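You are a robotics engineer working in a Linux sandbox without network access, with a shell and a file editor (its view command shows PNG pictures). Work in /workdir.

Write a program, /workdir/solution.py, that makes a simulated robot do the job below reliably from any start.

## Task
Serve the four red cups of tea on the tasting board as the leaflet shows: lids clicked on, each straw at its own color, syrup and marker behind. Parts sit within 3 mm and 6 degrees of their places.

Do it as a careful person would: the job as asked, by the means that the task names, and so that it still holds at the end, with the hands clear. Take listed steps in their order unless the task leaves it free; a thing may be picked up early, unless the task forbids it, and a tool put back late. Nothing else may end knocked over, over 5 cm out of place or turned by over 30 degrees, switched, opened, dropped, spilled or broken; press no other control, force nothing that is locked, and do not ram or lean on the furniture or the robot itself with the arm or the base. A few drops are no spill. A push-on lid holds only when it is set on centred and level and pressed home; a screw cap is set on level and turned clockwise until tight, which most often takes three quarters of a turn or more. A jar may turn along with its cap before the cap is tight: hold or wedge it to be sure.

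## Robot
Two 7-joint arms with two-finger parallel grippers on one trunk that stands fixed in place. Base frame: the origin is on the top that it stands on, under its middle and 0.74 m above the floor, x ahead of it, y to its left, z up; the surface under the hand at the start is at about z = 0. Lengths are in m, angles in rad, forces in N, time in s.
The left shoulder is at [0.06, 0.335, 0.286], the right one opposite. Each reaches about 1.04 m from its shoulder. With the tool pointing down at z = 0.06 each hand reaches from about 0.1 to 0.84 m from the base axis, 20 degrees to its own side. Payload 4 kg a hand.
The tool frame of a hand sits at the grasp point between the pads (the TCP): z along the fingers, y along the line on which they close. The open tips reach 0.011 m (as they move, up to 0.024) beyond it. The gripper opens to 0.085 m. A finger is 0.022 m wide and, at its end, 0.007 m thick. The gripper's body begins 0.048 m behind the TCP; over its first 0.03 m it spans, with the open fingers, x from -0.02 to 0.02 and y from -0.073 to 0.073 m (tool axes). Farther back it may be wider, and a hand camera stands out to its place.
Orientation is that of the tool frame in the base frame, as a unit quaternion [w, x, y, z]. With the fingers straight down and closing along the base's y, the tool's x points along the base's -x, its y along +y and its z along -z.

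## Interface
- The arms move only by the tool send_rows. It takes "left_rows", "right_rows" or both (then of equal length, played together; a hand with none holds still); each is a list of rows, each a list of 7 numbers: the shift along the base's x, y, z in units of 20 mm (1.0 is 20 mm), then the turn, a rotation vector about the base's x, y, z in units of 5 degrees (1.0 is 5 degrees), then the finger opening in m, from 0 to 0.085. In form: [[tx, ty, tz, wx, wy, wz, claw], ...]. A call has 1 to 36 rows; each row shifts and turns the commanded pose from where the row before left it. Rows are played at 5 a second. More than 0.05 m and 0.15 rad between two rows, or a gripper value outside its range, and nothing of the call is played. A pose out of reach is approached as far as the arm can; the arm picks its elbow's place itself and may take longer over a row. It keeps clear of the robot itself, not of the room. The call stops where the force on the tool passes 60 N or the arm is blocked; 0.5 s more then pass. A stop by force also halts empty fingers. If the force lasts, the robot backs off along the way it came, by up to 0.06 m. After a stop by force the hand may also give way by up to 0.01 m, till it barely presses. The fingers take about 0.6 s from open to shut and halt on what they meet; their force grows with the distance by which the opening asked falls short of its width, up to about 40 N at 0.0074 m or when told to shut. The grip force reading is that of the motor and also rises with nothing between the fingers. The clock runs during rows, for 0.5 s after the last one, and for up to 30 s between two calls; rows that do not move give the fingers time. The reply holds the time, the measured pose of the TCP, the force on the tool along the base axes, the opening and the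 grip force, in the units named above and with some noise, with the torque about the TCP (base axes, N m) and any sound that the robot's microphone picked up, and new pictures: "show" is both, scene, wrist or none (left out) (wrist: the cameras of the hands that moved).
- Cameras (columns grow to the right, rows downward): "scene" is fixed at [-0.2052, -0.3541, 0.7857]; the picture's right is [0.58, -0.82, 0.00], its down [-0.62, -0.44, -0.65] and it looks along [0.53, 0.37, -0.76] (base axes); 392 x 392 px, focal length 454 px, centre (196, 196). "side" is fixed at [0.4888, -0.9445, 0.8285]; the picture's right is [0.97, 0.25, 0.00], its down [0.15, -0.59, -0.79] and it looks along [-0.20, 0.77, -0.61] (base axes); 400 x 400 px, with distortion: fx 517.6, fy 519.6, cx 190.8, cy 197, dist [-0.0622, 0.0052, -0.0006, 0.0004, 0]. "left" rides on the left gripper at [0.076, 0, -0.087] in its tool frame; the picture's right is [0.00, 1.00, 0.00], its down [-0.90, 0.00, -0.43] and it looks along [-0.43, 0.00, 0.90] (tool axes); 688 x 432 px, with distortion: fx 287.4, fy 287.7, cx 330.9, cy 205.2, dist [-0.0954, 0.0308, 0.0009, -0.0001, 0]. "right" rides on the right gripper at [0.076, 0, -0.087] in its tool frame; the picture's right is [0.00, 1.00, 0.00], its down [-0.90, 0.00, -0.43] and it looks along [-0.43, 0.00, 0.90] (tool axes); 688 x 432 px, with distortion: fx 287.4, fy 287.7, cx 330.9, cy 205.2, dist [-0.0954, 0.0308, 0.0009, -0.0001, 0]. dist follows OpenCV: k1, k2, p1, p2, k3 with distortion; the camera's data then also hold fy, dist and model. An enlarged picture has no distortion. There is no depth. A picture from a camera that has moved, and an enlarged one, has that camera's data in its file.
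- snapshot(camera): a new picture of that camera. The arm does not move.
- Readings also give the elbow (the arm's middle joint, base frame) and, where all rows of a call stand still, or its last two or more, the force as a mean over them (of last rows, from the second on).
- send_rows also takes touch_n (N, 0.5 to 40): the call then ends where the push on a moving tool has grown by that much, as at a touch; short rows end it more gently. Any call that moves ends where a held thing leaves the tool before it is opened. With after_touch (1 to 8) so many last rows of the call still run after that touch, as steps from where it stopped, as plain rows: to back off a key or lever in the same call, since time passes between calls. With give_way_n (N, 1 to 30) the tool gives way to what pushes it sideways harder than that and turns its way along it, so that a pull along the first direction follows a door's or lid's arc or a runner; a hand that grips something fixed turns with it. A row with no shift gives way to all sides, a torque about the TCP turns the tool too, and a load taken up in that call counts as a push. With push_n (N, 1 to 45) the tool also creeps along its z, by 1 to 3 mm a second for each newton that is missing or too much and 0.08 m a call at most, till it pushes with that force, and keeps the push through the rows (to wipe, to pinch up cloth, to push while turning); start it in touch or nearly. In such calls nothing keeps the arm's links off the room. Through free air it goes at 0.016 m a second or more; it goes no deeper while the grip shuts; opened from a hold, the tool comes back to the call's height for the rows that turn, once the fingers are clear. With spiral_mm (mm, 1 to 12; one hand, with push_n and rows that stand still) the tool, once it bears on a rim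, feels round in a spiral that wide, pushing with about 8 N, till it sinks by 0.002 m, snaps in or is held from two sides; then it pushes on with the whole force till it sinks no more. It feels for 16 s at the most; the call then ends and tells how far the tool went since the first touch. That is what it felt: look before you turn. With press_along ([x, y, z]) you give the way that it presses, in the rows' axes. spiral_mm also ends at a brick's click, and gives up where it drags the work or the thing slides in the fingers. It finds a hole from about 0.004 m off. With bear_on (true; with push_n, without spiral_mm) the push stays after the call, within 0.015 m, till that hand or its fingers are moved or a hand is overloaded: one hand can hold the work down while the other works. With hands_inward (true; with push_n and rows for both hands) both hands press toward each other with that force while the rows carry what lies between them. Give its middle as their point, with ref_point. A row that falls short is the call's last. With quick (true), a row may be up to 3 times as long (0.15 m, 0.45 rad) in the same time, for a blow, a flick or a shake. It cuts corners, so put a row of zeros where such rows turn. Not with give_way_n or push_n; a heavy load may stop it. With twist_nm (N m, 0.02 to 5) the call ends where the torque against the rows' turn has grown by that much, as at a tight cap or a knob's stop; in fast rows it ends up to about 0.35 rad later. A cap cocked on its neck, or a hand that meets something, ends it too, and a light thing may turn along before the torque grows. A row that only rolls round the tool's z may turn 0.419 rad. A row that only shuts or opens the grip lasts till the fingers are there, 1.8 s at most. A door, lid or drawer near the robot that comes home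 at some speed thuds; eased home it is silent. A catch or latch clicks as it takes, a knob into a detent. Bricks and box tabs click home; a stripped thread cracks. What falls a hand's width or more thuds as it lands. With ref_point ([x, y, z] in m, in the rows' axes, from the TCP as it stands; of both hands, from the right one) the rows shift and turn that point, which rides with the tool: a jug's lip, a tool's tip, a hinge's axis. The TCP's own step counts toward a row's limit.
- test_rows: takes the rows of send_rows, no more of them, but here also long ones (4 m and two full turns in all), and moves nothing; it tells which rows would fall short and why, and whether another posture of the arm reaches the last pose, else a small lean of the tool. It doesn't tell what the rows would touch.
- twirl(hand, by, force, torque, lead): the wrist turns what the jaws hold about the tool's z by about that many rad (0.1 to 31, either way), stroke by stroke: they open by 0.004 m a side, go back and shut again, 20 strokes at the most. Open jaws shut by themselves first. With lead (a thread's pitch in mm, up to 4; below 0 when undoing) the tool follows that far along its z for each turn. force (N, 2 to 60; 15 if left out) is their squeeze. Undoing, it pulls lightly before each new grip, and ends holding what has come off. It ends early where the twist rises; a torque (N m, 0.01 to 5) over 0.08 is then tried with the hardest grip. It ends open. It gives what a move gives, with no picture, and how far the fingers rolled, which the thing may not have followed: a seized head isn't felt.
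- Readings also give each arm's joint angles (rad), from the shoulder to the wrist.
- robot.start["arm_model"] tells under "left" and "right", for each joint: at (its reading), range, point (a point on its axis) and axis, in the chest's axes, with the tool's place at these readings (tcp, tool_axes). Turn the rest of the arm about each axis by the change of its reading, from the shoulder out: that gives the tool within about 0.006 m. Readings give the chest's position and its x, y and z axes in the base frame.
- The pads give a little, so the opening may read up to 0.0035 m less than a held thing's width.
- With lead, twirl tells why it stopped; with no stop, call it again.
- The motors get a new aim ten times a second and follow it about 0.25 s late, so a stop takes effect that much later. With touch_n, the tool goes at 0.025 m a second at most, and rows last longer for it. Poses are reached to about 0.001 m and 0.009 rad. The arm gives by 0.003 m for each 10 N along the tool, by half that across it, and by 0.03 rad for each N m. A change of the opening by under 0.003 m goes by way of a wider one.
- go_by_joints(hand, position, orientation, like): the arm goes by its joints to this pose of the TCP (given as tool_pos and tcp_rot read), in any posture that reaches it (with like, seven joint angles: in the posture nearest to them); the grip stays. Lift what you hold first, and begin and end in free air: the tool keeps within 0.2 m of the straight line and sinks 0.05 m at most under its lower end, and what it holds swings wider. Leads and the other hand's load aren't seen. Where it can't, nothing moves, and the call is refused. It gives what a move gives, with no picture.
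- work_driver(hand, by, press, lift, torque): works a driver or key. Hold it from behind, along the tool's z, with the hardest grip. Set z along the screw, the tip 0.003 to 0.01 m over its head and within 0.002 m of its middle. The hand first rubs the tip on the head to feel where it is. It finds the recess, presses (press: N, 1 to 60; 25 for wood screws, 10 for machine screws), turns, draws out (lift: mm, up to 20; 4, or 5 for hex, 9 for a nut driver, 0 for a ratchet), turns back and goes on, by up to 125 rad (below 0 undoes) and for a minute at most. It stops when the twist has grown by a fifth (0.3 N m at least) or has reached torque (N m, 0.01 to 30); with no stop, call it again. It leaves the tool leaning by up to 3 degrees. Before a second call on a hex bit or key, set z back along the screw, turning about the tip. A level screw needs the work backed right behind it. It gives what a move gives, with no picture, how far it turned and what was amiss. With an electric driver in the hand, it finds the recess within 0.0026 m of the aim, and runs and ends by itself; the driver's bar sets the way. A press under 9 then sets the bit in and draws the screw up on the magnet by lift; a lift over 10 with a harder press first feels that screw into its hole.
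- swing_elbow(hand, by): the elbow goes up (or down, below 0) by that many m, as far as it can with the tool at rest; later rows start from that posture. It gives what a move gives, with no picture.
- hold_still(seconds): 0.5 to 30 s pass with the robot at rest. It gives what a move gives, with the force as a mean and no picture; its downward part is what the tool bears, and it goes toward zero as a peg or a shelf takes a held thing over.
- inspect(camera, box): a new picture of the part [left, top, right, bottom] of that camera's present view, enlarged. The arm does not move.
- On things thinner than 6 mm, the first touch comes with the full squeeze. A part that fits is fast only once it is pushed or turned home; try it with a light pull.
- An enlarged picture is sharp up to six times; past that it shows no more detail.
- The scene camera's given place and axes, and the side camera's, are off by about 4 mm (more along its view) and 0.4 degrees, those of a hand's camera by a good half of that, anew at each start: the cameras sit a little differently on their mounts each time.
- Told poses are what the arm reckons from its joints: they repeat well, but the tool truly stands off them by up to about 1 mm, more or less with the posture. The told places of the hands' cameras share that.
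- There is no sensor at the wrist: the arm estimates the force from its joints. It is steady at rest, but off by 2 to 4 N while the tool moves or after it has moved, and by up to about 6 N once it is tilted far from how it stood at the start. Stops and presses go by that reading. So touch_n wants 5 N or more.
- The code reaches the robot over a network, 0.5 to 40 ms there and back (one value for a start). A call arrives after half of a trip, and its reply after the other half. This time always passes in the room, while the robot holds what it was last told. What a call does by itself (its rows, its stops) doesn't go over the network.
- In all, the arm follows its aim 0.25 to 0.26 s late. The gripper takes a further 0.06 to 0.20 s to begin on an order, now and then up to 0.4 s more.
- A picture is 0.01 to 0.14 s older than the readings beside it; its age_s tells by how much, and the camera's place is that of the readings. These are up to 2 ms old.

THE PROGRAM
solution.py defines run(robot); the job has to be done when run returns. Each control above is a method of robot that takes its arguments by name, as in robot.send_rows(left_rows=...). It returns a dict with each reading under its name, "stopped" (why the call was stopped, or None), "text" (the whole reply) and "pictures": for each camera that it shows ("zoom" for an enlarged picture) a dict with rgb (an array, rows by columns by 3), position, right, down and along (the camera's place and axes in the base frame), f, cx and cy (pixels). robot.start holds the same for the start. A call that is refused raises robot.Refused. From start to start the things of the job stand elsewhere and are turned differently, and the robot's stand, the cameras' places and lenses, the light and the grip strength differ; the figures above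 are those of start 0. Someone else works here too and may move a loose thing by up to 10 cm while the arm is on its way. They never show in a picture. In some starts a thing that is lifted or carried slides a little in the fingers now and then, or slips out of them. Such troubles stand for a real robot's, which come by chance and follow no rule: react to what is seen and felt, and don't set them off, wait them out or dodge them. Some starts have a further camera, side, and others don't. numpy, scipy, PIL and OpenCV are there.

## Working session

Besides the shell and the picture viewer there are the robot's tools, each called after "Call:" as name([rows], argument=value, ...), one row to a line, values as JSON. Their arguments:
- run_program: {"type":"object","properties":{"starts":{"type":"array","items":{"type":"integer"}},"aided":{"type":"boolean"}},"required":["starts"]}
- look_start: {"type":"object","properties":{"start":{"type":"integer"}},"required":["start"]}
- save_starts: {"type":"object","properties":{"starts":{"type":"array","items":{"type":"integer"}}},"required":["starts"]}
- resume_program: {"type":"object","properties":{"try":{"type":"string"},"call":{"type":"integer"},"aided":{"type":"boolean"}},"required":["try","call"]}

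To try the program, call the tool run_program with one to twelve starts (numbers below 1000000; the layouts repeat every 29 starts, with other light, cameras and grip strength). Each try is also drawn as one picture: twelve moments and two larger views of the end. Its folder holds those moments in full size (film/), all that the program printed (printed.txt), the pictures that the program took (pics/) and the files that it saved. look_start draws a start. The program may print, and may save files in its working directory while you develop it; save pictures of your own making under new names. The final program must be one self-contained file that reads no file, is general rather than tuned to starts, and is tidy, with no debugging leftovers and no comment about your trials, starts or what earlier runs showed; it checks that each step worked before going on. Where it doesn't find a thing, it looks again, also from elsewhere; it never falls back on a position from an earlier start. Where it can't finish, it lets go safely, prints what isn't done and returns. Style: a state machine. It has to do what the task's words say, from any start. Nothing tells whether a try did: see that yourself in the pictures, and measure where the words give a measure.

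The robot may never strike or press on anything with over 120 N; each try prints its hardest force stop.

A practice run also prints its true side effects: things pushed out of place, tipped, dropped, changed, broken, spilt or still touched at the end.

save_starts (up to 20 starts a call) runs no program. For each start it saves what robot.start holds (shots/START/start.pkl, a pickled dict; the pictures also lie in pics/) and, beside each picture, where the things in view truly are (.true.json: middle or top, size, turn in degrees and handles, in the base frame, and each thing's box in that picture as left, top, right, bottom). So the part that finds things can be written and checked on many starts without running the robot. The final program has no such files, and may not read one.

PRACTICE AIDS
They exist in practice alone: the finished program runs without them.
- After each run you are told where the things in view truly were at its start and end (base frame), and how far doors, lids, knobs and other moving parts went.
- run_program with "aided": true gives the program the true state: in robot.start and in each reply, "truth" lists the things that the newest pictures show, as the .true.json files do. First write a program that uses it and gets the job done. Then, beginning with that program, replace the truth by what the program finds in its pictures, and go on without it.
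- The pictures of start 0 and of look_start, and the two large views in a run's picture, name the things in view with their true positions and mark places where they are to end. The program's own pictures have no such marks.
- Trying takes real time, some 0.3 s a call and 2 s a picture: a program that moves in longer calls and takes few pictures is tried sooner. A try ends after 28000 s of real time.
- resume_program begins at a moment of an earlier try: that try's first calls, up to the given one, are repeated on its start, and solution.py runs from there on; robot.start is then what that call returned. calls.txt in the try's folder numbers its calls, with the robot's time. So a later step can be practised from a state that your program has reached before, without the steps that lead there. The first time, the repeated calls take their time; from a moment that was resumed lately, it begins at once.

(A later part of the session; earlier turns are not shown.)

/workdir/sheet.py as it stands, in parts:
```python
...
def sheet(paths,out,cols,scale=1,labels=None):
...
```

Call:
run_program(starts=[130,131,132,133,134,135,136,137,138,139,140,141])

```text
start 130: the program ran to its end; ended at 566 s after 413 calls; force stops 0; side effects: none; picture: runs/060_start130/film.png
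truly, at the start (base frame, m): tasting board middle [0.178, 0.012, 0.016], turned -86.0 degrees; sample cup middle [0.335, 0.218, 0.049], turned -90.0 degrees; reusable straw middle [0.345, -0.18, 0.055], turned -90.0 degrees; sample cup middle [0.335, 0.143, 0.049], turned -90.0 degrees; reusable straw middle [0.345, -0.108, 0.055], turned -90.0 degrees; sample cup middle [0.335, 0.068, 0.049], turned -90.0 degrees; reusable straw middle [0.345, -0.216, 0.055], turned -90.0 degrees; sample cup middle [0.336, -0.008, 0.049], turned -90.0 degrees; reusable straw middle [0.345, -0.144, 0.055], turned -90.0 degrees; syrup bottle middle [0.401, -0.242, 0.038], turned 14.0 degrees; order marker middle [0.345, -0.252, 0.057], turned -90.0 degrees; cup lid middle [0.159, -0.263, 0.007], turned -96.0 degrees; cup lid middle [0.154, 0.241, 0.007], turned 15.0 degrees; cup lid middle [0.249, -0.221, 0.007], turned -107.0 degrees; cup lid middle [0.251, 0.266, 0.007], turned -115.0 degrees; leaflet middle [0.485, 0.046, 0.133], turned -88.0 degrees
truly, at the end (base frame, m): tasting board middle [0.178, 0.012, 0.016], turned -86.0 degrees; sample cup middle [0.145, 0.124, 0.043], turned 150.0 degrees; reusable straw middle [0.145, 0.124, 0.071], turned 0.0 degrees; sample cup middle [0.149, 0.049, 0.043], turned -152.0 degrees; reusable straw middle [0.149, 0.049, 0.071], turned 0.0 degrees; sample cup middle [0.155, -0.027, 0.043], turned -135.0 degrees; reusable straw middle [0.155, -0.026, 0.071], turned 0.0 degrees; sample cup middle [0.159, -0.102, 0.043], turned -151.0 degrees; reusable straw middle [0.159, -0.102, 0.071], turned 30.0 degrees; syrup bottle middle [0.215, 0.091, 0.052], turned 29.0 degrees; order marker middle [0.224, -0.06, 0.06], turned 90.0 degrees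; cup lid middle [0.159, -0.102, 0.068], turned -36.0 degrees; cup lid middle [0.145, 0.124, 0.068], turned 29.0 degrees; cup lid middle [0.155, -0.027, 0.068], turned -151.0 degrees; cup lid middle [0.149, 0.049, 0.068], turned 170.0 degrees; thumb knob middle [0.185, 0.581, 0.123], turned -90.0 degrees

start 131: the program ran to its end; ended at 585 s after 431 calls; force stops 0; side effects: none; picture: runs/060_start131/film.png
truly, at the start (base frame, m): tasting board middle [0.3, -0.05, 0.016], turned -97.0 degrees; sample cup middle [0.435, 0.168, 0.049], turned -90.0 degrees; reusable straw middle [0.445, -0.23, 0.055], turned -90.0 degrees; sample cup middle [0.435, 0.093, 0.049], turned -90.0 degrees; reusable straw middle [0.445, -0.158, 0.055], turned -90.0 degrees; sample cup middle [0.435, 0.018, 0.049], turned -90.0 degrees; reusable straw middle [0.445, -0.266, 0.055], turned -90.0 degrees; sample cup middle [0.435, -0.057, 0.049], turned -90.0 degrees; reusable straw middle [0.445, -0.194, 0.055], turned -90.0 degrees; syrup bottle middle [0.121, -0.132, 0.038], turned -25.0 degrees; order marker middle [0.445, -0.302, 0.057], turned -90.0 degrees; cup lid middle [0.162, -0.244, 0.007], turned -98.0 degrees; cup lid middle [0.168, 0.202, 0.007], turned 42.0 degrees; cup lid middle [0.293, -0.287, 0.007], turned -93.0 degrees; cup lid middle [0.31, 0.206, 0.007], turned 1.0 degrees; leaflet middle [0.601, -0.098, 0.133], turned -88.0 degrees
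truly, at the end (base frame, m): tasting board middle [0.3, -0.05, 0.016], turned -97.0 degrees; sample cup middle [0.288, 0.065, 0.043], turned -154.0 degrees; reusable straw middle [0.288, 0.064, 0.071], turned 0.0 degrees; sample cup middle [0.28, -0.009, 0.043], turned -108.0 degrees; reusable straw middle [0.279, -0.008, 0.071], turned -165.0 degrees; sample cup middle [0.271, -0.084, 0.043], turned -108.0 degrees; reusable straw middle [0.271, -0.084, 0.071], turned 1.0 degrees; sample cup middle [0.262, -0.159, 0.043], turned -45.0 degrees; reusable straw middle [0.263, -0.158, 0.071], turned 180.0 degrees; syrup bottle middle [0.35, 0.02, 0.052], turned -25.0 degrees; order marker middle [0.332, -0.129, 0.06], turned 104.0 degrees; cup lid middle [0.271, -0.084, 0.068], turned 147.0 degrees; cup lid middle [0.28, -0.009, 0.068], turned -109.0 degrees; cup lid middle [0.262, -0.159, 0.068], turned -93.0 degrees; cup lid middle [0.288, 0.065, 0.068], turned 61.0 degrees; bearing bridge middle [0.285, 0.475, 0.112], turned -90.0 degrees

start 132: the program ran to its end; ended at 647 s after 456 calls; force stops 0; side effects: none; picture: runs/060_start132/film.png
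truly, at the start (base frame, m): tasting board middle [0.215, -0.011, 0.016], turned -90.0 degrees; sample cup middle [0.385, 0.218, 0.049], turned -90.0 degrees; reusable straw middle [0.395, -0.18, 0.055], turned -90.0 degrees; sample cup middle [0.385, 0.143, 0.049], turned -90.0 degrees; reusable straw middle [0.395, -0.108, 0.055], turned -90.0 degrees; sample cup middle [0.385, 0.068, 0.049], turned -90.0 degrees; reusable straw middle [0.395, -0.216, 0.055], turned -90.0 degrees; sample cup middle [0.386, -0.007, 0.049], turned -88.0 degrees; reusable straw middle [0.395, -0.144, 0.055], turned -90.0 degrees; syrup bottle middle [0.437, -0.319, 0.038], turned 33.0 degrees; order marker middle [0.395, -0.252, 0.057], turned -90.0 degrees; cup lid middle [0.088, -0.14, 0.007], turned -73.0 degrees; cup lid middle [0.095, 0.124, 0.007], turned 97.0 degrees; cup lid middle [0.26, -0.262, 0.007], turned -114.0 degrees; cup lid middle [0.288, 0.228, 0.007], turned -73.0 degrees; leaflet middle [0.547, -0.014, 0.133], turned -93.0 degrees
truly, at the end (base frame, m): tasting board middle [0.215, -0.011, 0.016], turned -90.0 degrees; sample cup middle [0.188, 0.103, 0.043], turned 150.0 degrees; reusable straw middle [0.189, 0.102, 0.071], turned 0.0 degrees; sample cup middle [0.189, 0.028, 0.043], turned -76.0 degrees; reusable straw middle [0.189, 0.028, 0.071], turned -1.0 degrees; sample cup middle [0.191, -0.048, 0.043], turned -154.0 degrees; reusable straw middle [0.191, -0.048, 0.071], turned 0.0 degrees; sample cup middle [0.191, -0.124, 0.043], turned -28.0 degrees; reusable straw middle [0.191, -0.123, 0.071], turned 15.0 degrees; syrup bottle middle [0.258, 0.064, 0.052], turned -87.0 degrees; order marker middle [0.257, -0.086, 0.06], turned 90.0 degrees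; cup lid middle [0.191, -0.048, 0.068], turned -13.0 degrees; cup lid middle [0.189, 0.028, 0.068], turned -40.0 degrees; cup lid middle [0.191, -0.124, 0.068], turned -53.0 degrees; cup lid middle [0.188, 0.103, 0.068], turned -163.0 degrees; thumb knob middle [0.235, 0.581, 0.123], turned -90.0 degrees
grasp: the right arm stopped: stopped in row 6 (right hand): the held thing left the tool; the commanded pose is now the measured one

start 133: the program ran to its end; ended at 697 s after 504 calls; force stops 0; side effects: none; picture: runs/060_start133/film.png
truly, at the start (base frame, m): tasting board middle [0.253, -0.039, 0.016], turned -95.0 degrees; sample cup middle [0.435, 0.168, 0.049], turned -90.0 degrees; reusable straw middle [0.445, -0.23, 0.055], turned -90.0 degrees; sample cup middle [0.435, 0.093, 0.049], turned -90.0 degrees; reusable straw middle [0.445, -0.158, 0.055], turned -90.0 degrees; sample cup middle [0.435, 0.018, 0.049], turned -90.0 degrees; reusable straw middle [0.445, -0.266, 0.055], turned -90.0 degrees; sample cup middle [0.435, -0.057, 0.049], turned -90.0 degrees; reusable straw middle [0.445, -0.194, 0.055], turned -90.0 degrees; syrup bottle middle [0.455, -0.12, 0.038], turned -160.0 degrees; order marker middle [0.445, -0.302, 0.057], turned -90.0 degrees; cup lid middle [0.224, -0.257, 0.007], turned -81.0 degrees; cup lid middle [0.251, 0.203, 0.007], turned -72.0 degrees; cup lid middle [0.333, -0.252, 0.007], turned -90.0 degrees; cup lid middle [0.348, 0.192, 0.007], turned -121.0 degrees; leaflet middle [0.62, -0.069, 0.133], turned -89.0 degrees
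truly, at the end (base frame, m): tasting board middle [0.253, -0.039, 0.016], turned -95.0 degrees; sample cup middle [0.236, 0.076, 0.043], turned -59.0 degrees; reusable straw middle [0.236, 0.076, 0.071], turned -12.0 degrees; sample cup middle [0.231, 0.0, 0.043], turned -150.0 degrees; reusable straw middle [0.231, 0.001, 0.071], turned 0.0 degrees; sample cup middle [0.223, -0.073, 0.043], turned -105.0 degrees; reusable straw middle [0.223, -0.073, 0.071], turned 0.0 degrees; sample cup middle [0.216, -0.148, 0.043], turned -120.0 degrees; reusable straw middle [0.217, -0.148, 0.071], turned 104.0 degrees; syrup bottle middle [0.302, 0.033, 0.052], turned -157.0 degrees; order marker middle [0.288, -0.118, 0.06], turned 105.0 degrees; cup lid middle [0.216, -0.148, 0.068], turned -110.0 degrees; cup lid middle [0.223, -0.073, 0.068], turned -42.0 degrees; cup lid middle [0.231, 0.0, 0.068], turned -121.0 degrees; cup lid middle [0.236, 0.076, 0.068], turned 165.0 degrees; muddler middle [0.31, -0.573, 0.053], turned -90.0 degrees
grasp: the left arm stopped: stopped in row 6 (left hand): the held thing left the tool; the commanded pose is now the measured one
carry: the right arm stopped: stopped in row 25 (right hand): the held thing left the tool; the commanded pose is now the measured one

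start 134: the program ran to its end; ended at 570 s after 426 calls; force stops 0; side effects: none; picture: runs/060_start134/film.png
truly, at the start (base frame, m): tasting board middle [0.264, -0.014, 0.016], turned -92.0 degrees; sample cup middle [0.385, 0.218, 0.049], turned -90.0 degrees; reusable straw middle [0.395, -0.18, 0.055], turned -90.0 degrees; sample cup middle [0.385, 0.143, 0.049], turned -90.0 degrees; reusable straw middle [0.395, -0.108, 0.055], turned -90.0 degrees; sample cup middle [0.385, 0.068, 0.049], turned -90.0 degrees; reusable straw middle [0.395, -0.216, 0.055], turned -90.0 degrees; sample cup middle [0.385, -0.007, 0.049], turned -90.0 degrees; reusable straw middle [0.395, -0.144, 0.055], turned -90.0 degrees; syrup bottle middle [0.163, -0.28, 0.038], turned -69.0 degrees; order marker middle [0.395, -0.252, 0.057], turned -90.0 degrees; cup lid middle [0.12, -0.166, 0.007], turned -119.0 degrees; cup lid middle [0.151, 0.194, 0.007], turned -88.0 degrees; cup lid middle [0.329, -0.233, 0.007], turned -81.0 degrees; cup lid middle [0.299, 0.237, 0.007], turned -71.0 degrees; leaflet middle [0.551, 0.037, 0.133], turned -94.0 degrees
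truly, at the end (base frame, m): tasting board middle [0.264, -0.014, 0.016], turned -92.0 degrees; sample cup middle [0.242, 0.1, 0.043], turned -58.0 degrees; sample cup middle [0.24, 0.025, 0.043], turned -151.0 degrees; sample cup middle [0.238, -0.05, 0.043], turned -91.0 degrees; sample cup middle [0.236, -0.125, 0.043], turned -30.0 degrees; syrup bottle middle [0.308, 0.06, 0.052], turned -84.0 degrees; order marker middle [0.304, -0.089, 0.06], turned 90.0 degrees; cup lid middle [0.238, -0.05, 0.068], turned -59.0 degrees; cup lid middle [0.24, 0.025, 0.068], turned 152.0 degrees; cup lid middle [0.236, -0.125, 0.068], turned 145.0 degrees; cup lid middle [0.242, 0.1, 0.068], turned -176.0 degrees; bearing bridge middle [0.235, 0.525, 0.112], turned -90.0 degrees; muddler middle [0.26, -0.523, 0.053], turned -90.0 degrees; pourer middle [0.26, -0.631, 0.029], turned -90.0 degrees; leaflet middle [0.553, 0.545, 0.133], turned -90.0 degrees; bottle stopper middle [0.26, -0.577, 0.017], turned -90.0 degrees

start 135: the program ran to its end; ended at 633 s after 487 calls; force stops 0; side effects: none; picture: runs/060_start135/film.png
truly, at the start (base frame, m): tasting board middle [0.218, -0.001, 0.016], turned -105.0 degrees; sample cup middle [0.385, 0.218, 0.049], turned -90.0 degrees; reusable straw middle [0.395, -0.18, 0.055], turned -90.0 degrees; sample cup middle [0.385, 0.143, 0.049], turned -90.0 degrees; reusable straw middle [0.395, -0.108, 0.055], turned -90.0 degrees; sample cup middle [0.385, 0.068, 0.049], turned -90.0 degrees; reusable straw middle [0.395, -0.216, 0.055], turned -90.0 degrees; sample cup middle [0.385, -0.007, 0.049], turned -90.0 degrees; reusable straw middle [0.395, -0.144, 0.055], turned -90.0 degrees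; syrup bottle middle [0.448, -0.235, 0.038], turned 177.0 degrees; order marker middle [0.395, -0.252, 0.057], turned -90.0 degrees; cup lid middle [0.159, -0.219, 0.007], turned -111.0 degrees; cup lid middle [0.183, 0.226, 0.007], turned -75.0 degrees; cup lid middle [0.29, -0.235, 0.007], turned -102.0 degrees; cup lid middle [0.268, 0.21, 0.007], turned -91.0 degrees; leaflet middle [0.579, 0.005, 0.133], turned -90.0 degrees
truly, at the end (base frame, m): tasting board middle [0.218, -0.001, 0.016], turned -105.0 degrees; sample cup middle [0.223, 0.116, 0.043], turned 152.0 degrees; reusable straw middle [0.223, 0.116, 0.071], turned 165.0 degrees; sample cup middle [0.204, 0.043, 0.043], turned -107.0 degrees; reusable straw middle [0.204, 0.043, 0.071], turned -90.0 degrees; sample cup middle [0.185, -0.031, 0.043], turned -154.0 degrees; reusable straw middle [0.185, -0.03, 0.071], turned -180.0 degrees; sample cup middle [0.165, -0.104, 0.043], turned -46.0 degrees; reusable straw middle [0.166, -0.104, 0.071], turned -180.0 degrees; syrup bottle middle [0.278, 0.061, 0.052], turned -32.0 degrees; order marker middle [0.239, -0.084, 0.06], turned 90.0 degrees; cup lid middle [0.165, -0.104, 0.069], turned 158.0 degrees; cup lid middle [0.204, 0.043, 0.068], turned -68.0 degrees; cup lid middle [0.185, -0.031, 0.068], turned -57.0 degrees; cup lid middle [0.223, 0.115, 0.069], turned -68.0 degrees; thumb knob middle [0.235, 0.581, 0.123], turned -90.0 degrees

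start 136: the program ran to its end; ended at 584 s after 424 calls; force stops 0; side effects: none; picture: runs/060_start136/film.png
truly, at the start (base frame, m): tasting board middle [0.242, 0.003, 0.016], turned -95.0 degrees; sample cup middle [0.385, 0.217, 0.049], turned -90.0 degrees; reusable straw middle [0.395, -0.18, 0.055], turned -90.0 degrees; sample cup middle [0.385, 0.142, 0.049], turned -90.0 degrees; reusable straw middle [0.395, -0.108, 0.055], turned -90.0 degrees; sample cup middle [0.385, 0.067, 0.049], turned -90.0 degrees; reusable straw middle [0.395, -0.216, 0.055], turned -90.0 degrees; sample cup middle [0.385, -0.008, 0.049], turned -90.0 degrees; reusable straw middle [0.395, -0.144, 0.055], turned -90.0 degrees; syrup bottle middle [0.263, -0.293, 0.038], turned 117.0 degrees; order marker middle [0.395, -0.252, 0.057], turned -90.0 degrees; cup lid middle [0.103, -0.183, 0.007], turned -95.0 degrees; cup lid middle [0.116, 0.237, 0.007], turned -81.0 degrees; cup lid middle [0.296, -0.208, 0.007], turned -111.0 degrees; cup lid middle [0.279, 0.25, 0.007], turned 132.0 degrees; leaflet middle [0.559, -0.048, 0.133], turned -90.0 degrees
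truly, at the end (base frame, m): tasting board middle [0.242, 0.003, 0.016], turned -95.0 degrees; sample cup middle [0.224, 0.116, 0.043], turned 151.0 degrees; reusable straw middle [0.224, 0.116, 0.071], turned 0.0 degrees; sample cup middle [0.22, 0.043, 0.043], turned -93.0 degrees; reusable straw middle [0.22, 0.043, 0.071], turned 0.0 degrees; sample cup middle [0.215, -0.033, 0.043], turned -155.0 degrees; reusable straw middle [0.214, -0.033, 0.071], turned 0.0 degrees; sample cup middle [0.209, -0.107, 0.043], turned -45.0 degrees; reusable straw middle [0.209, -0.107, 0.071], turned 15.0 degrees; syrup bottle middle [0.289, 0.074, 0.052], turned 56.0 degrees; order marker middle [0.278, -0.076, 0.06], turned 90.0 degrees; cup lid middle [0.215, -0.033, 0.068], turned -35.0 degrees; cup lid middle [0.22, 0.043, 0.068], turned -126.0 degrees; cup lid middle [0.209, -0.107, 0.068], turned -141.0 degrees; cup lid middle [0.224, 0.116, 0.068], turned -2.0 degrees; thumb knob middle [0.235, 0.581, 0.123], turned -90.0 degrees

start 137: the program ran to its end; ended at 573 s after 428 calls; force stops 0; side effects: none; picture: runs/060_start137/film.png
truly, at the start (base frame, m): tasting board middle [0.289, -0.038, 0.016], turned -96.0 degrees; sample cup middle [0.435, 0.168, 0.049], turned -90.0 degrees; reusable straw middle [0.445, -0.23, 0.055], turned -90.0 degrees; sample cup middle [0.435, 0.093, 0.049], turned -90.0 degrees; reusable straw middle [0.445, -0.158, 0.055], turned -90.0 degrees; sample cup middle [0.435, 0.018, 0.049], turned -90.0 degrees; reusable straw middle [0.445, -0.266, 0.055], turned -90.0 degrees; sample cup middle [0.435, -0.057, 0.049], turned -90.0 degrees; reusable straw middle [0.445, -0.194, 0.055], turned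 -90.0 degrees; syrup bottle middle [0.179, -0.242, 0.038], turned 6.0 degrees; order marker middle [0.445, -0.302, 0.057], turned -90.0 degrees; cup lid middle [0.252, -0.245, 0.007], turned -91.0 degrees; cup lid middle [0.158, 0.207, 0.007], turned 131.0 degrees; cup lid middle [0.343, -0.251, 0.007], turned -114.0 degrees; cup lid middle [0.308, 0.193, 0.007], turned -166.0 degrees; leaflet middle [0.598, -0.028, 0.133], turned -92.0 degrees
truly, at the end (base frame, m): tasting board middle [0.289, -0.038, 0.016], turned -96.0 degrees; sample cup middle [0.275, 0.077, 0.043], turned -13.0 degrees; reusable straw middle [0.275, 0.077, 0.071], turned 0.0 degrees; sample cup middle [0.268, 0.002, 0.043], turned -154.0 degrees; reusable straw middle [0.268, 0.002, 0.071], turned 0.0 degrees; sample cup middle [0.26, -0.073, 0.043], turned -108.0 degrees; reusable straw middle [0.26, -0.073, 0.071], turned 0.0 degrees; sample cup middle [0.252, -0.148, 0.043], turned -45.0 degrees; reusable straw middle [0.252, -0.148, 0.071], turned 15.0 degrees; syrup bottle middle [0.339, 0.031, 0.052], turned -114.0 degrees; order marker middle [0.323, -0.118, 0.06], turned 105.0 degrees; cup lid middle [0.252, -0.148, 0.068], turned -90.0 degrees; cup lid middle [0.268, 0.002, 0.068], turned -4.0 degrees; cup lid middle [0.26, -0.073, 0.068], turned 171.0 degrees; cup lid middle [0.275, 0.077, 0.068], turned 178.0 degrees; bearing bridge middle [0.285, 0.475, 0.112], turned -90.0 degrees

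start 138: the program ran to its end; ended at 707 s after 534 calls; force stops 0; side effects: none; picture: runs/060_start138/film.png
truly, at the start (base frame, m): tasting board middle [0.24, -0.332, 0.016], turned -85.0 degrees; sample cup middle [0.436, -0.134, 0.049], turned -86.0 degrees; reusable straw middle [0.445, -0.53, 0.055], turned -90.0 degrees; sample cup middle [0.435, -0.208, 0.049], turned -90.0 degrees; reusable straw middle [0.445, -0.458, 0.055], turned -90.0 degrees; sample cup middle [0.435, -0.283, 0.049], turned -90.0 degrees; reusable straw middle [0.445, -0.566, 0.055], turned -90.0 degrees; sample cup middle [0.435, -0.358, 0.049], turned -90.0 degrees; reusable straw middle [0.445, -0.494, 0.055], turned -90.0 degrees; syrup bottle middle [0.076, -0.63, 0.038], turned 72.0 degrees; order marker middle [0.445, -0.602, 0.057], turned -90.0 degrees; cup lid middle [0.193, -0.585, 0.007], turned -19.0 degrees; cup lid middle [0.234, -0.113, 0.007], turned -111.0 degrees; cup lid middle [0.295, -0.61, 0.007], turned -99.0 degrees; cup lid middle [0.35, -0.116, 0.007], turned -107.0 degrees; thumb knob middle [0.285, 0.119, 0.123], turned -90.0 degrees
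truly, at the end (base frame, m): tasting board middle [0.24, -0.332, 0.016], turned -85.0 degrees; sample cup middle [0.205, -0.224, 0.043], turned -144.0 degrees; reusable straw middle [0.205, -0.224, 0.071], turned -38.0 degrees; sample cup middle [0.212, -0.298, 0.043], turned -79.0 degrees; reusable straw middle [0.213, -0.298, 0.071], turned 0.0 degrees; sample cup middle [0.215, -0.372, 0.043], turned -139.0 degrees; reusable straw middle [0.215, -0.372, 0.071], turned 105.0 degrees; sample cup middle [0.222, -0.448, 0.043], turned -120.0 degrees; reusable straw middle [0.222, -0.447, 0.071], turned -75.0 degrees; syrup bottle middle [0.276, -0.254, 0.052], turned -151.0 degrees; order marker middle [0.287, -0.403, 0.06], turned 75.0 degrees; cup lid middle [0.222, -0.448, 0.068], turned 26.0 degrees; cup lid middle [0.205, -0.224, 0.068], turned -121.0 degrees; cup lid middle [0.215, -0.372, 0.068], turned -24.0 degrees; cup lid middle [0.212, -0.298, 0.068], turned -147.0 degrees; dropper bottle middle [0.31, -0.815, 0.038], turned -90.0 degrees
carry: the left arm stopped: stopped in row 8 (left hand): the held thing left the tool; the commanded pose is now the measured one

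start 139: the program ran to its end; ended at 625 s after 451 calls; force stops 0; side effects: none; picture: runs/060_start139/film.png
truly, at the start (base frame, m): tasting board middle [0.317, -0.034, 0.016], turned -87.0 degrees; sample cup middle [0.435, 0.168, 0.049], turned -90.0 degrees; reusable straw middle [0.445, -0.23, 0.055], turned -90.0 degrees; sample cup middle [0.435, 0.093, 0.049], turned -90.0 degrees; reusable straw middle [0.445, -0.158, 0.055], turned -90.0 degrees; sample cup middle [0.435, 0.018, 0.049], turned -90.0 degrees; reusable straw middle [0.445, -0.266, 0.055], turned -90.0 degrees; sample cup middle [0.435, -0.057, 0.049], turned -90.0 degrees; reusable straw middle [0.445, -0.194, 0.055], turned -90.0 degrees; syrup bottle middle [0.181, -0.165, 0.038], turned 163.0 degrees; order marker middle [0.445, -0.302, 0.057], turned -90.0 degrees; cup lid middle [0.177, -0.282, 0.007], turned -86.0 degrees; cup lid middle [0.16, 0.128, 0.007], turned -91.0 degrees; cup lid middle [0.291, -0.309, 0.007], turned -126.0 degrees; cup lid middle [0.253, 0.208, 0.007], turned 71.0 degrees; leaflet middle [0.58, 0.029, 0.133], turned -91.0 degrees
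truly, at the end (base frame, m): tasting board middle [0.317, -0.035, 0.016], turned -87.0 degrees; sample cup middle [0.285, 0.078, 0.043], turned -13.0 degrees; reusable straw middle [0.284, 0.078, 0.071], turned 0.0 degrees; reusable straw middle [0.29, 0.001, 0.071], turned -165.0 degrees; sample cup middle [0.294, -0.074, 0.043], turned -95.0 degrees; reusable straw middle [0.294, -0.074, 0.071], turned 0.0 degrees; sample cup middle [0.298, -0.149, 0.043], turned -154.0 degrees; reusable straw middle [0.298, -0.149, 0.071], turned 180.0 degrees; syrup bottle middle [0.355, 0.042, 0.052], turned 163.0 degrees; order marker middle [0.364, -0.107, 0.06], turned 101.0 degrees; cup lid middle [0.294, -0.074, 0.068], turned -88.0 degrees; cup lid middle [0.29, 0.002, 0.068], turned -14.0 degrees; cup lid middle [0.298, -0.149, 0.068], turned -141.0 degrees; cup lid middle [0.285, 0.078, 0.068], turned 40.0 degrees; thumb knob middle [0.285, 0.531, 0.123], turned -90.0 degrees; bearing bridge middle [0.285, 0.475, 0.112], turned -90.0 degrees

start 140: the program ran to its end; ended at 586 s after 427 calls; force stops 0; side effects: none; picture: runs/060_start140/film.png
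truly, at the start (base frame, m): tasting board middle [0.277, -0.053, 0.016], turned -88.0 degrees; sample cup middle [0.435, 0.167, 0.049], turned -90.0 degrees; reusable straw middle [0.445, -0.23, 0.055], turned -90.0 degrees; sample cup middle [0.435, 0.092, 0.049], turned -90.0 degrees; reusable straw middle [0.445, -0.158, 0.055], turned -90.0 degrees; sample cup middle [0.435, 0.017, 0.049], turned -90.0 degrees; reusable straw middle [0.445, -0.266, 0.055], turned -90.0 degrees; sample cup middle [0.435, -0.058, 0.049], turned -90.0 degrees; reusable straw middle [0.445, -0.194, 0.055], turned -90.0 degrees; syrup bottle middle [0.098, -0.047, 0.038], turned 150.0 degrees; order marker middle [0.445, -0.302, 0.057], turned -90.0 degrees; cup lid middle [0.153, -0.282, 0.007], turned -72.0 degrees; cup lid middle [0.189, 0.191, 0.007], turned -94.0 degrees; cup lid middle [0.274, -0.275, 0.007], turned -161.0 degrees; cup lid middle [0.355, 0.156, 0.007], turned 119.0 degrees; leaflet middle [0.616, 0.024, 0.133], turned -90.0 degrees
truly, at the end (base frame, m): tasting board middle [0.277, -0.053, 0.016], turned -88.0 degrees; sample cup middle [0.248, 0.06, 0.043], turned -29.0 degrees; reusable straw middle [0.248, 0.06, 0.071], turned 0.0 degrees; sample cup middle [0.251, -0.017, 0.043], turned -94.0 degrees; reusable straw middle [0.251, -0.017, 0.071], turned -180.0 degrees; sample cup middle [0.254, -0.091, 0.043], turned -94.0 degrees; reusable straw middle [0.254, -0.091, 0.071], turned 0.0 degrees; sample cup middle [0.256, -0.167, 0.043], turned -154.0 degrees; reusable straw middle [0.256, -0.168, 0.071], turned 180.0 degrees; syrup bottle middle [0.316, 0.023, 0.052], turned -180.0 degrees; order marker middle [0.321, -0.126, 0.06], turned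 105.0 degrees; cup lid middle [0.254, -0.091, 0.068], turned -42.0 degrees; cup lid middle [0.248, 0.06, 0.068], turned 145.0 degrees; cup lid middle [0.256, -0.167, 0.068], turned -162.0 degrees; cup lid middle [0.251, -0.017, 0.068], turned -136.0 degrees; thumb knob middle [0.285, 0.531, 0.123], turned -90.0 degrees

start 141: the program ran to its end; ended at 556 s after 419 calls; force stops 0; side effects: none; picture: runs/060_start141/film.png
truly, at the start (base frame, m): tasting board middle [0.298, -0.042, 0.016], turned -93.0 degrees; sample cup middle [0.435, 0.168, 0.049], turned -90.0 degrees; reusable straw middle [0.445, -0.23, 0.055], turned -90.0 degrees; sample cup middle [0.435, 0.093, 0.049], turned -90.0 degrees; reusable straw middle [0.445, -0.158, 0.055], turned -90.0 degrees; sample cup middle [0.435, 0.018, 0.049], turned -90.0 degrees; reusable straw middle [0.445, -0.266, 0.055], turned -90.0 degrees; sample cup middle [0.435, -0.057, 0.049], turned -90.0 degrees; reusable straw middle [0.445, -0.194, 0.055], turned -90.0 degrees; syrup bottle middle [0.424, -0.406, 0.038], turned -175.0 degrees; order marker middle [0.445, -0.302, 0.057], turned -90.0 degrees; cup lid middle [0.173, -0.178, 0.007], turned -99.0 degrees; cup lid middle [0.194, 0.205, 0.007], turned -63.0 degrees; cup lid middle [0.222, -0.304, 0.007], turned -54.0 degrees; cup lid middle [0.297, 0.21, 0.007], turned -79.0 degrees; leaflet middle [0.598, -0.109, 0.133], turned -91.0 degrees
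truly, at the end (base frame, m): tasting board middle [0.298, -0.042, 0.016], turned -93.0 degrees; sample cup middle [0.277, 0.072, 0.043], turned -59.0 degrees; reusable straw middle [0.277, 0.072, 0.071], turned 0.0 degrees; sample cup middle [0.275, -0.003, 0.043], turned -153.0 degrees; reusable straw middle [0.275, -0.003, 0.071], turned 16.0 degrees; sample cup middle [0.272, -0.079, 0.043], turned -108.0 degrees; reusable straw middle [0.271, -0.079, 0.071], turned 0.0 degrees; sample cup middle [0.268, -0.154, 0.043], turned -30.0 degrees; reusable straw middle [0.268, -0.153, 0.071], turned 0.0 degrees; syrup bottle middle [0.343, 0.031, 0.052], turned 36.0 degrees; order marker middle [0.336, -0.119, 0.06], turned 105.0 degrees; cup lid middle [0.272, -0.079, 0.068], turned -55.0 degrees; cup lid middle [0.275, -0.003, 0.068], turned 177.0 degrees; cup lid middle [0.268, -0.154, 0.068], turned -69.0 degrees; cup lid middle [0.277, 0.072, 0.068], turned -80.0 degrees; thumb knob middle [0.285, 0.531, 0.123], turned -90.0 degrees
insert: the yellow straw met something on its way down
```

```bash
cd /workdir && ls runs/060_start135/pics | tail -8; ls runs/060_start135/film; cat runs/060_start135/printed.txt; cat runs/060_start135/pics/$(ls runs/060_start135/pics | grep json | tail -1) | head -30; cat sheet.py; cat > fin2.py <<'EOF'
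# fin2.py RUN... : the best of the last four hand pictures of plain runs, cropped round the coloured rings
import sys,glob,json,cv2,numpy as np
from sheet import sheet
ims=[]
for run in sys.argv[2:]:
    fs=sorted(f for f in glob.glob(f'runs/{run}/pics/*.png'))
    f=fs[int(sys.argv[1])]; im=cv2.imread(f)[...,::-1]
    ims.append(np.ascontiguousarray(im[0:340,110:580]))
sheet(ims,'a.png',4,1.0,sys.argv[2:])
EOF
python3 fin2.py -4 $(cd runs; ls -d 060_*)
```

```text
520_right.json
520_right.png
523_right.json
523_right.png
526_right.json
526_right.png
529_right.json
529_right.png
00_0s.png
01_29s.png
02_64s.png
03_86s.png
04_110s.png
05_146s.png
06_201s.png
07_251s.png
08_316s.png
09_391s.png
10_515s.png
11_633s.png
{"position": [0.4095, -0.0949, 0.33], "right": [0.1369, -0.9906, 0.0063], "down": [-0.8954, -0.121, 0.4285], "along": [-0.4236, -0.0643, -0.9035], "f": 287.4, "cx": 330.9, "cy": 205.2, "fy": 287.7, "dist": [-0.0954, 0.0308, 0.0009, -0.0001, 0], "model": "radial", "age_s": 0.049}import sys,numpy as np
from PIL import Image,ImageDraw
def sheet(paths,out,cols,scale=1,labels=None):
    ims=[Image.open(p).convert('RGB') if isinstance(p,str) else Image.fromarray(p) for p in paths]
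    ims=[i.resize((int(i.width*scale),int(i.height*scale)),Image.LANCZOS) for i in ims]
    w=max(i.width for i in ims);h=max(i.height for i in ims)
    rows=(len(ims)+cols-1)//cols
    S=Image.new('RGB',(w*cols,h*rows))
    for k,i in enumerate(ims):
        S.paste(i,((k%cols)*w,(k//cols)*h))
        if labels: ImageDraw.Draw(S).text(((k%cols)*w+3,(k//cols)*h+3),str(labels[k]),fill=(255,0,255))
    S.save(out)
```

View /workdir/a.png

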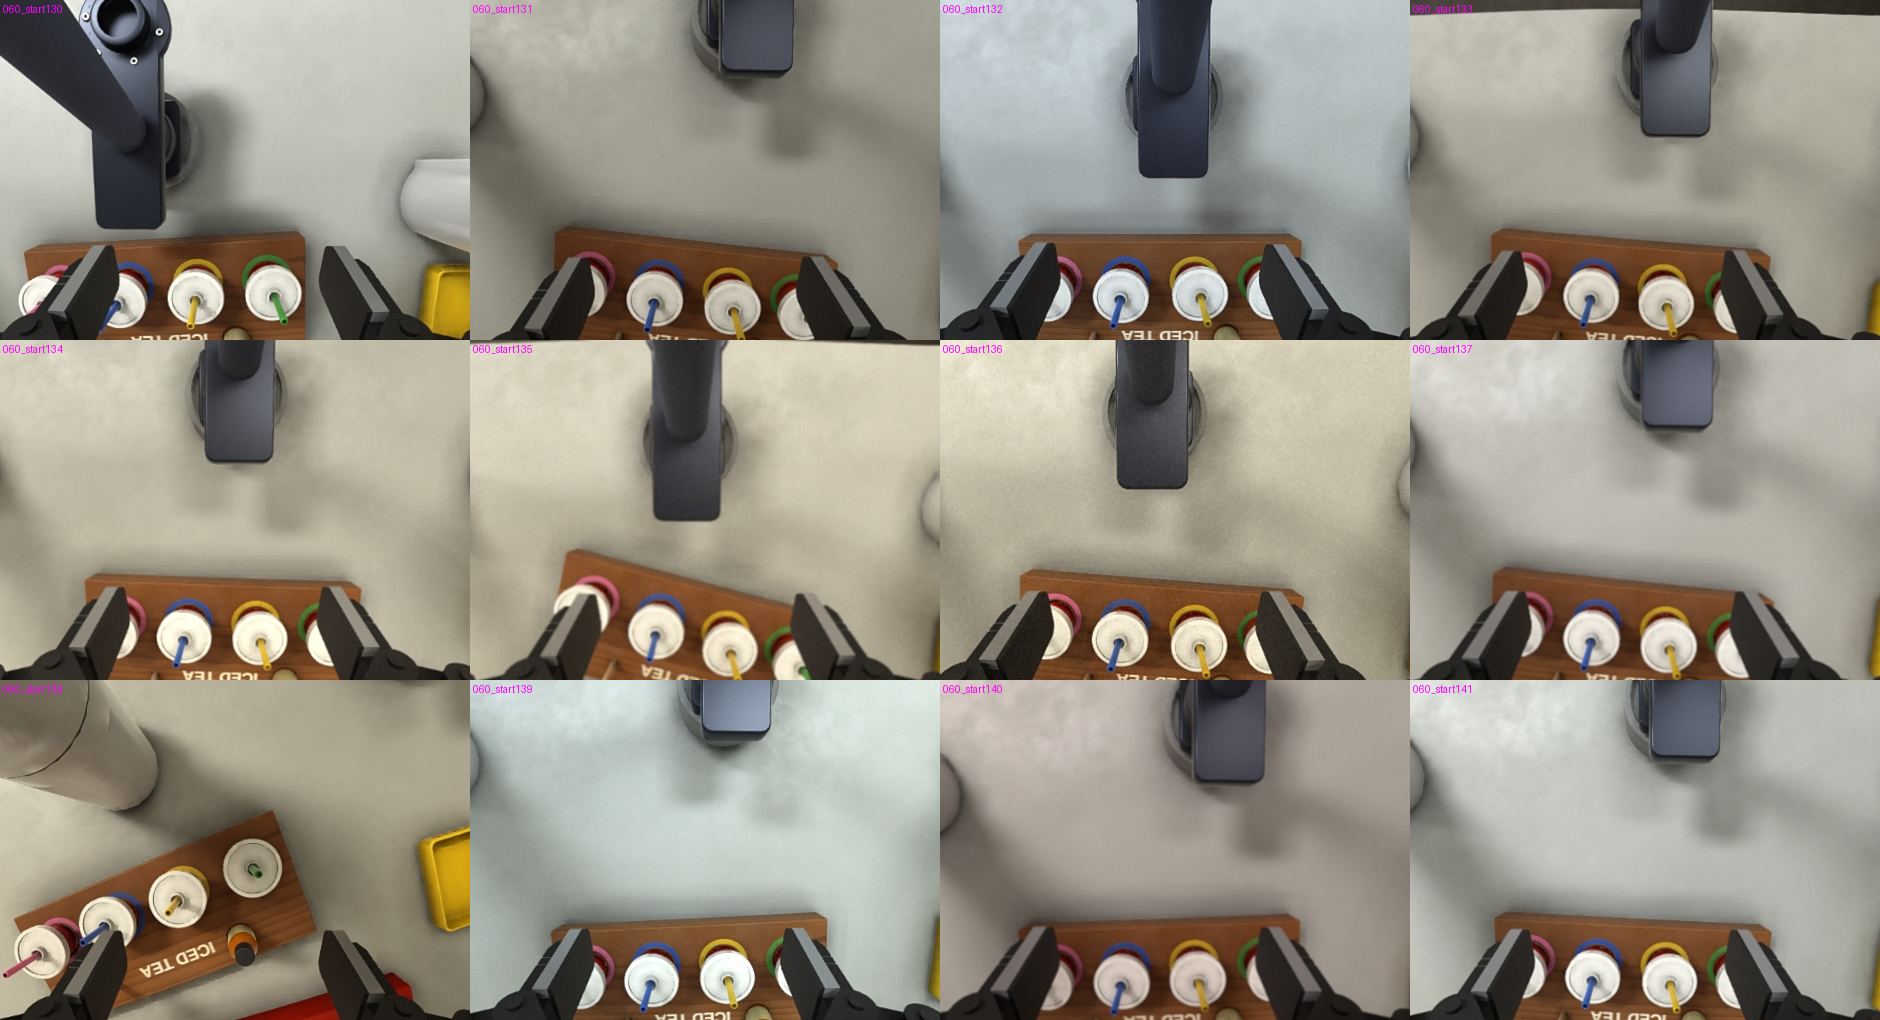

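```bash
cd /workdir && cat > fin2.py <<'EOF'
# fin2.py RUN... : of the last four hand pictures of plain runs, the one that shows most of the four colours
import sys,glob,json,cv2,numpy as np
from sheet import sheet
ims=[]
for run in sys.argv[2:]:
    fs=sorted(f for f in glob.glob(f'runs/{run}/pics/*.png'))
    im=cv2.imread(fs[int(sys.argv[1])])[...,::-1]
    hsv=cv2.cvtColor(np.ascontiguousarray(im),cv2.COLOR_RGB2HSV)
    m=cv2.morphologyEx(((hsv[...,0]>4)&(hsv[...,0]<16)&(hsv[...,1]>110)&(hsv[...,2]>40)&(hsv[...,2]<215)).astype(np.uint8),cv2.MORPH_CLOSE,np.ones((9,9)))
    n,lab,st,c=cv2.connectedComponentsWithStats(m); k=1+st[1:,4].argmax(); x,y,w,h=st[k,:4]
    ims.append(cv2.getRectSubPix(np.ascontiguousarray(im),(400,380),(float(np.clip(x+w/2,200,488)),float(np.clip(y+h/2,190,242)))))
sheet(ims,'a.png',4,1.1,sys.argv[2:])
EOF
python3 fin2.py -3 $(cd runs; ls -d 060_*)
```

```text
(no output)
```

View /workdir/a.png

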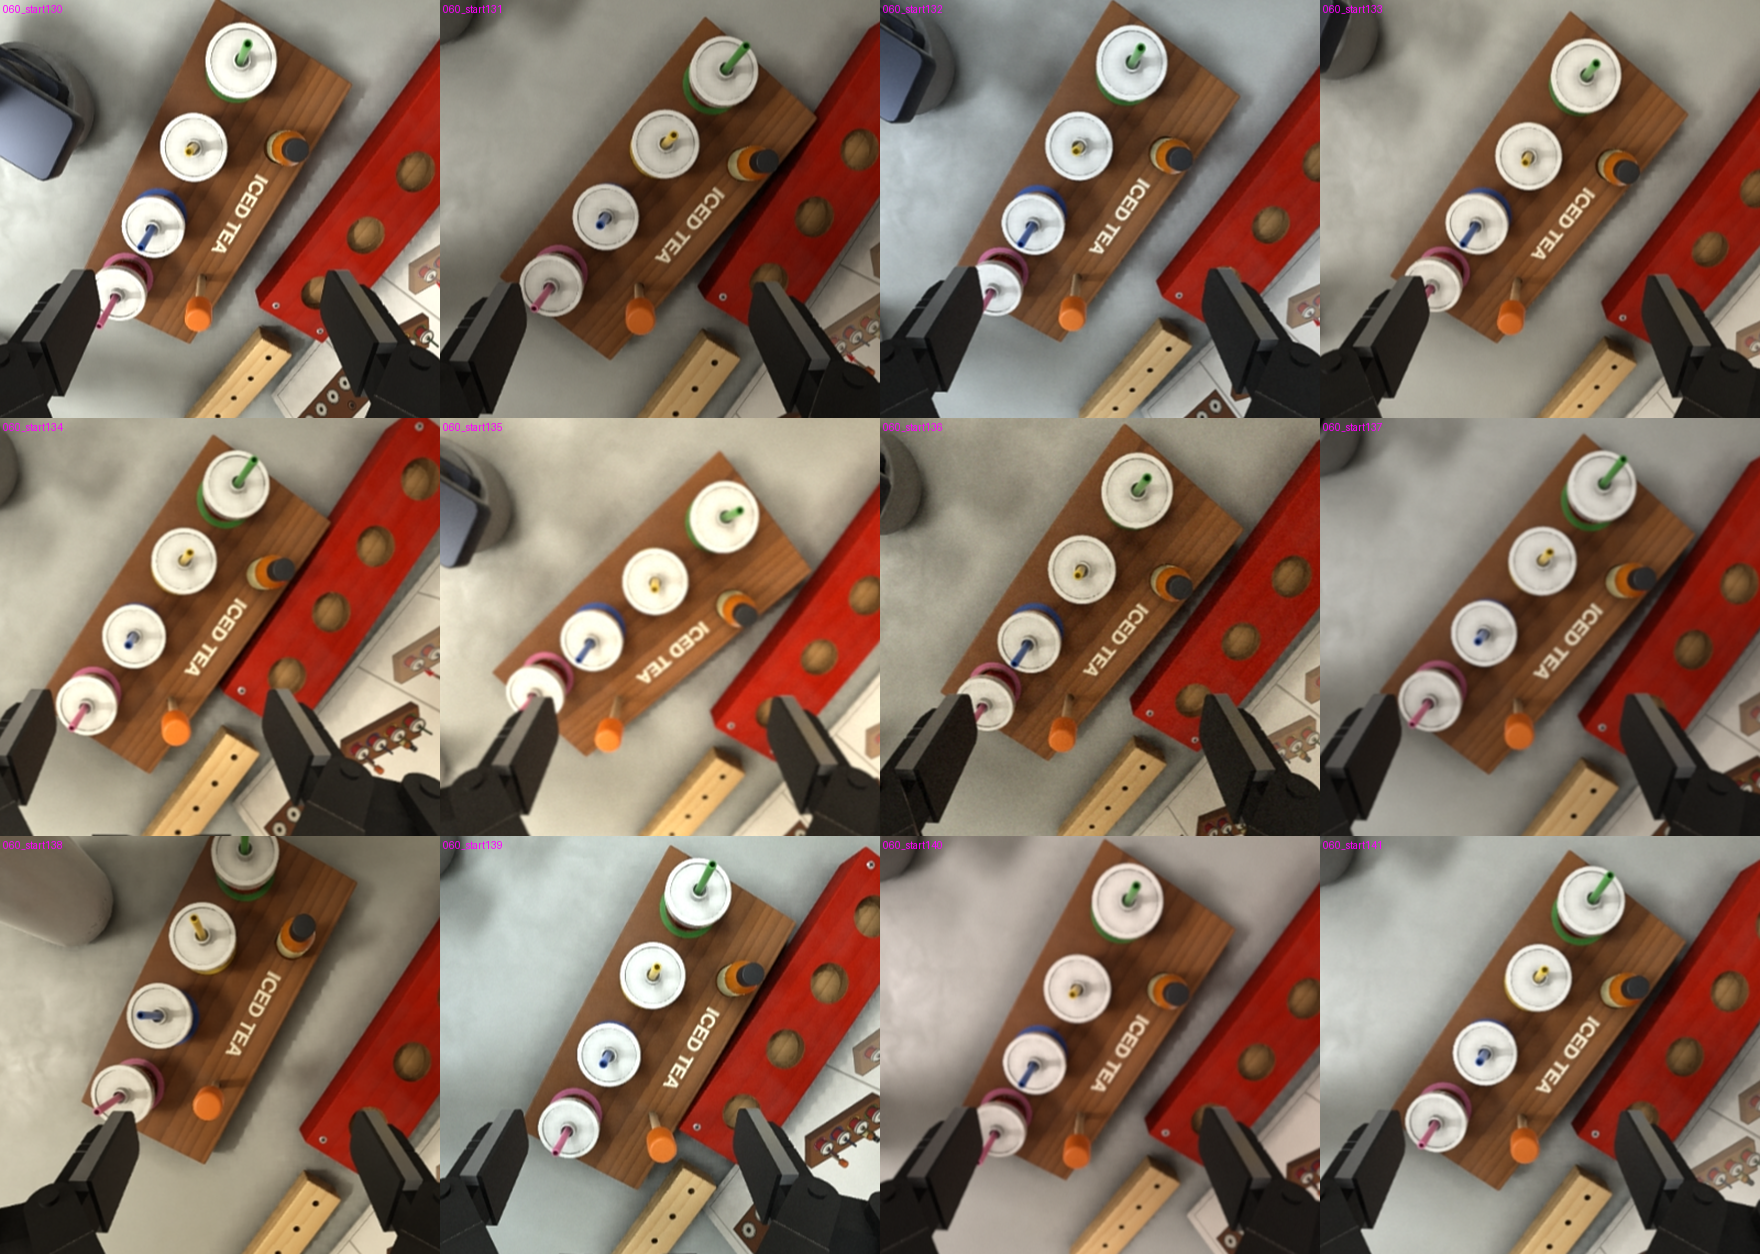

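```bash
cd /workdir && awk '{printf "%s:%s:%s ", $1,$2,substr($4,1,4)} NR%14==0{print ""}' runs/060_start135/calls.txt | sed -n 10,27p; grep -h -i "snap" runs/054_start12[0-3]/log.txt | cut -c1-220 | head -8; grep -c "^ *[0-9.]* PRESS" runs/05[1-4]*/log.txt | grep -v ":0"
```

```text
127:171.3:send 128:172.7:send 129:172.7:insp 130:175.2:test 131:177.2:send 132:177.2:insp 133:178.2:send 134:179.2:send 135:181.5:send 136:181.6:insp 137:182.7:send 138:183.6:send 139:184.5:send 140:185.7:send 
141:187.4:send 142:187.5:test 143:190.7:send 144:190.7:insp 145:190.9:insp 146:192.6:send 147:192.6:insp 148:194.3:send 149:195.3:send 150:197.3:send 151:198.2:send 152:199.1:send 153:200.1:send 154:201.0:send 
155:201.9:send 156:202.9:send 157:203.8:send 158:204.8:send 159:206.3:send 160:207.2:send 161:208.1:send 162:209.1:send 163:210.0:send 164:210.9:send 165:211.9:send 166:213.2:send 167:214.4:send 168:215.3:send 
169:216.9:send 170:217.8:send 171:218.7:send 172:219.7:send 173:220.6:send 174:221.6:send 175:223.1:send 176:224.0:send 177:225.0:send 178:225.9:send 179:226.9:send 180:227.8:send 181:229.6:send 182:230.7:send 
183:230.8:insp 184:232.7:test 185:235.2:send 186:235.2:insp 187:236.3:send 188:237.2:send 189:239.6:send 190:239.6:insp 191:240.6:send 192:241.6:send 193:242.5:send 194:243.5:send 195:244.4:send 196:245.3:send 
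197:247.1:send 198:247.2:test 199:251.0:send 200:251.0:insp 201:251.2:insp 202:252.8:send 203:252.9:insp 204:254.8:send 205:255.9:send 206:256.8:send 207:258.7:send 208:259.6:send 209:260.6:send 210:261.5:send 
211:262.4:send 212:263.4:send 213:264.3:send 214:265.9:send 215:266.8:send 216:267.8:send 217:268.7:send 218:269.6:send 219:270.6:send 220:271.5:send 221:272.5:send 222:274.0:send 223:275.4:send 224:276.5:send 
225:277.4:send 226:279.0:send 227:280.0:send 228:280.9:send 229:281.9:send 230:282.8:send 231:284.3:send 232:285.2:send 233:286.2:send 234:287.1:send 235:288.5:send 236:289.6:send 237:289.6:insp 238:291.1:test 
239:298.4:send 240:298.7:test 241:304.4:send 242:310.0:send 243:310.0:insp 244:311.1:send 245:312.0:send 246:312.9:send 247:313.9:send 248:316.2:send 249:316.2:insp 250:317.3:send 251:318.2:send 252:319.9:send 
253:321.6:send 254:321.8:test 255:327.7:send 256:327.7:insp 257:328.0:insp 258:329.6:send 259:329.6:insp 260:331.6:send 261:332.5:send 262:333.5:send 263:335.3:send 264:336.3:send 265:337.2:send 266:338.1:send 
267:339.1:send 268:340.0:send 269:341.0:send 270:341.9:send 271:342.8:send 272:343.8:send 273:344.7:send 274:345.6:send 275:346.6:send 276:347.5:send 277:348.5:send 278:350.0:send 279:351.4:send 280:352.5:send 
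281:353.4:send 282:354.4:send 283:355.3:send 284:356.3:send 285:357.9:send 286:358.8:send 287:359.7:send 288:360.7:send 289:361.6:send 290:363.4:send 291:364.3:send 292:365.2:send 293:366.6:send 294:367.7:send 
295:367.8:insp 296:368.7:test 297:371.3:send 298:371.3:insp 299:372.4:send 300:374.7:send 301:374.7:insp 302:375.8:send 303:377.5:send 304:379.2:send 305:379.3:test 306:383.3:send 307:383.3:insp 308:383.6:insp 
309:385.2:send 310:385.3:insp 311:387.2:send 312:389.1:send 313:390.0:send 314:390.9:send 315:391.9:send 316:392.8:send 317:393.8:send 318:394.7:send 319:395.6:send 320:397.2:send 321:398.6:send 322:398.6:insp 
323:401.9:test 324:404.6:send 325:404.6:insp 326:405.7:send 327:408.4:send 328:408.5:insp 329:409.5:send 330:410.5:send 331:412.2:send 332:412.3:test 333:418.3:send 334:418.3:insp 335:418.5:insp 336:420.1:send 
337:420.2:insp 338:421.9:send 339:422.8:send 340:427.8:send 341:428.8:send 342:430.3:send 343:430.3:insp 344:432.3:test 345:434.7:send 346:434.7:insp 347:435.8:send 348:436.7:send 349:439.4:send 350:439.5:insp 
351:440.5:send 352:441.7:send 353:443.4:send 354:443.5:test 355:446.9:send 356:446.9:insp 357:447.1:insp 358:448.7:send 359:448.7:insp 360:450.4:send 361:451.4:send 362:452.3:send 363:457.3:send 364:458.7:send 
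365:460.3:send 366:460.3:insp 367:461.6:test 368:465.1:send 369:465.2:insp 370:466.2:send 371:468.9:send 372:469.0:insp 373:470.0:send 374:471.0:send 375:471.9:send 376:473.6:send 377:473.8:test 378:480.3:send 
 217.6    #159 r 2r [215.3, 118.8, 85.0] F [-0.5, -2.5, 9.7] w 0.0531 31.3 el 0.6   heard: snap
 253.0    #191 r 2r [214.1, 41.9, 85.6] F [-0.5, -2.0, 11.4] w 0.0531 28.3 el 0.65   heard: snap
 301.7    #223 l 2r [210.1, -35.3, 83.5] F [-0.4, 0.5, 11.0] w 0.0531 28.0 el 0.64   heard: snap
 333.4    #251 l 2r [208.5, -104.3, 86.4] F [0.5, 0.4, 10.6] w 0.0536 34.8 el 0.62   heard: snap
 201.8    #155 l 2r [216.5, -183.2, 83.6] F [-0.2, 0.3, 8.6] w 0.0544 26.4 el 0.59   heard: snap
 239.6    #186 l 2r [224.7, -256.6, 86.7] F [0.4, 1.2, 10.2] w 0.0536 19.6 el 0.57   heard: snap
 282.3    #218 r 2r [234.4, -410.3, 87.0] F [-0.5, -0.3, 8.8] w 0.0536 19.9 el 0.68   heard: snap
 405.4    #289 r 7r [230.5, -334.0, 86.6] F [-1.2, -1.6, -0.3] w 0.054 20.5 el 0.66  {'touch_n': 6} heard: snap | stopped in row 6 (right hand): TOUCH; the commanded pose now lies on the row's line, as far along as the t
runs/051_start84/log.txt:1
runs/051_start86/log.txt:2
runs/051_start87/log.txt:2
runs/052_start101/log.txt:2
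runs/052_start96/log.txt:1
runs/053_start108/log.txt:1
runs/053_start114/log.txt:2
runs/054_start129/log.txt:1
```

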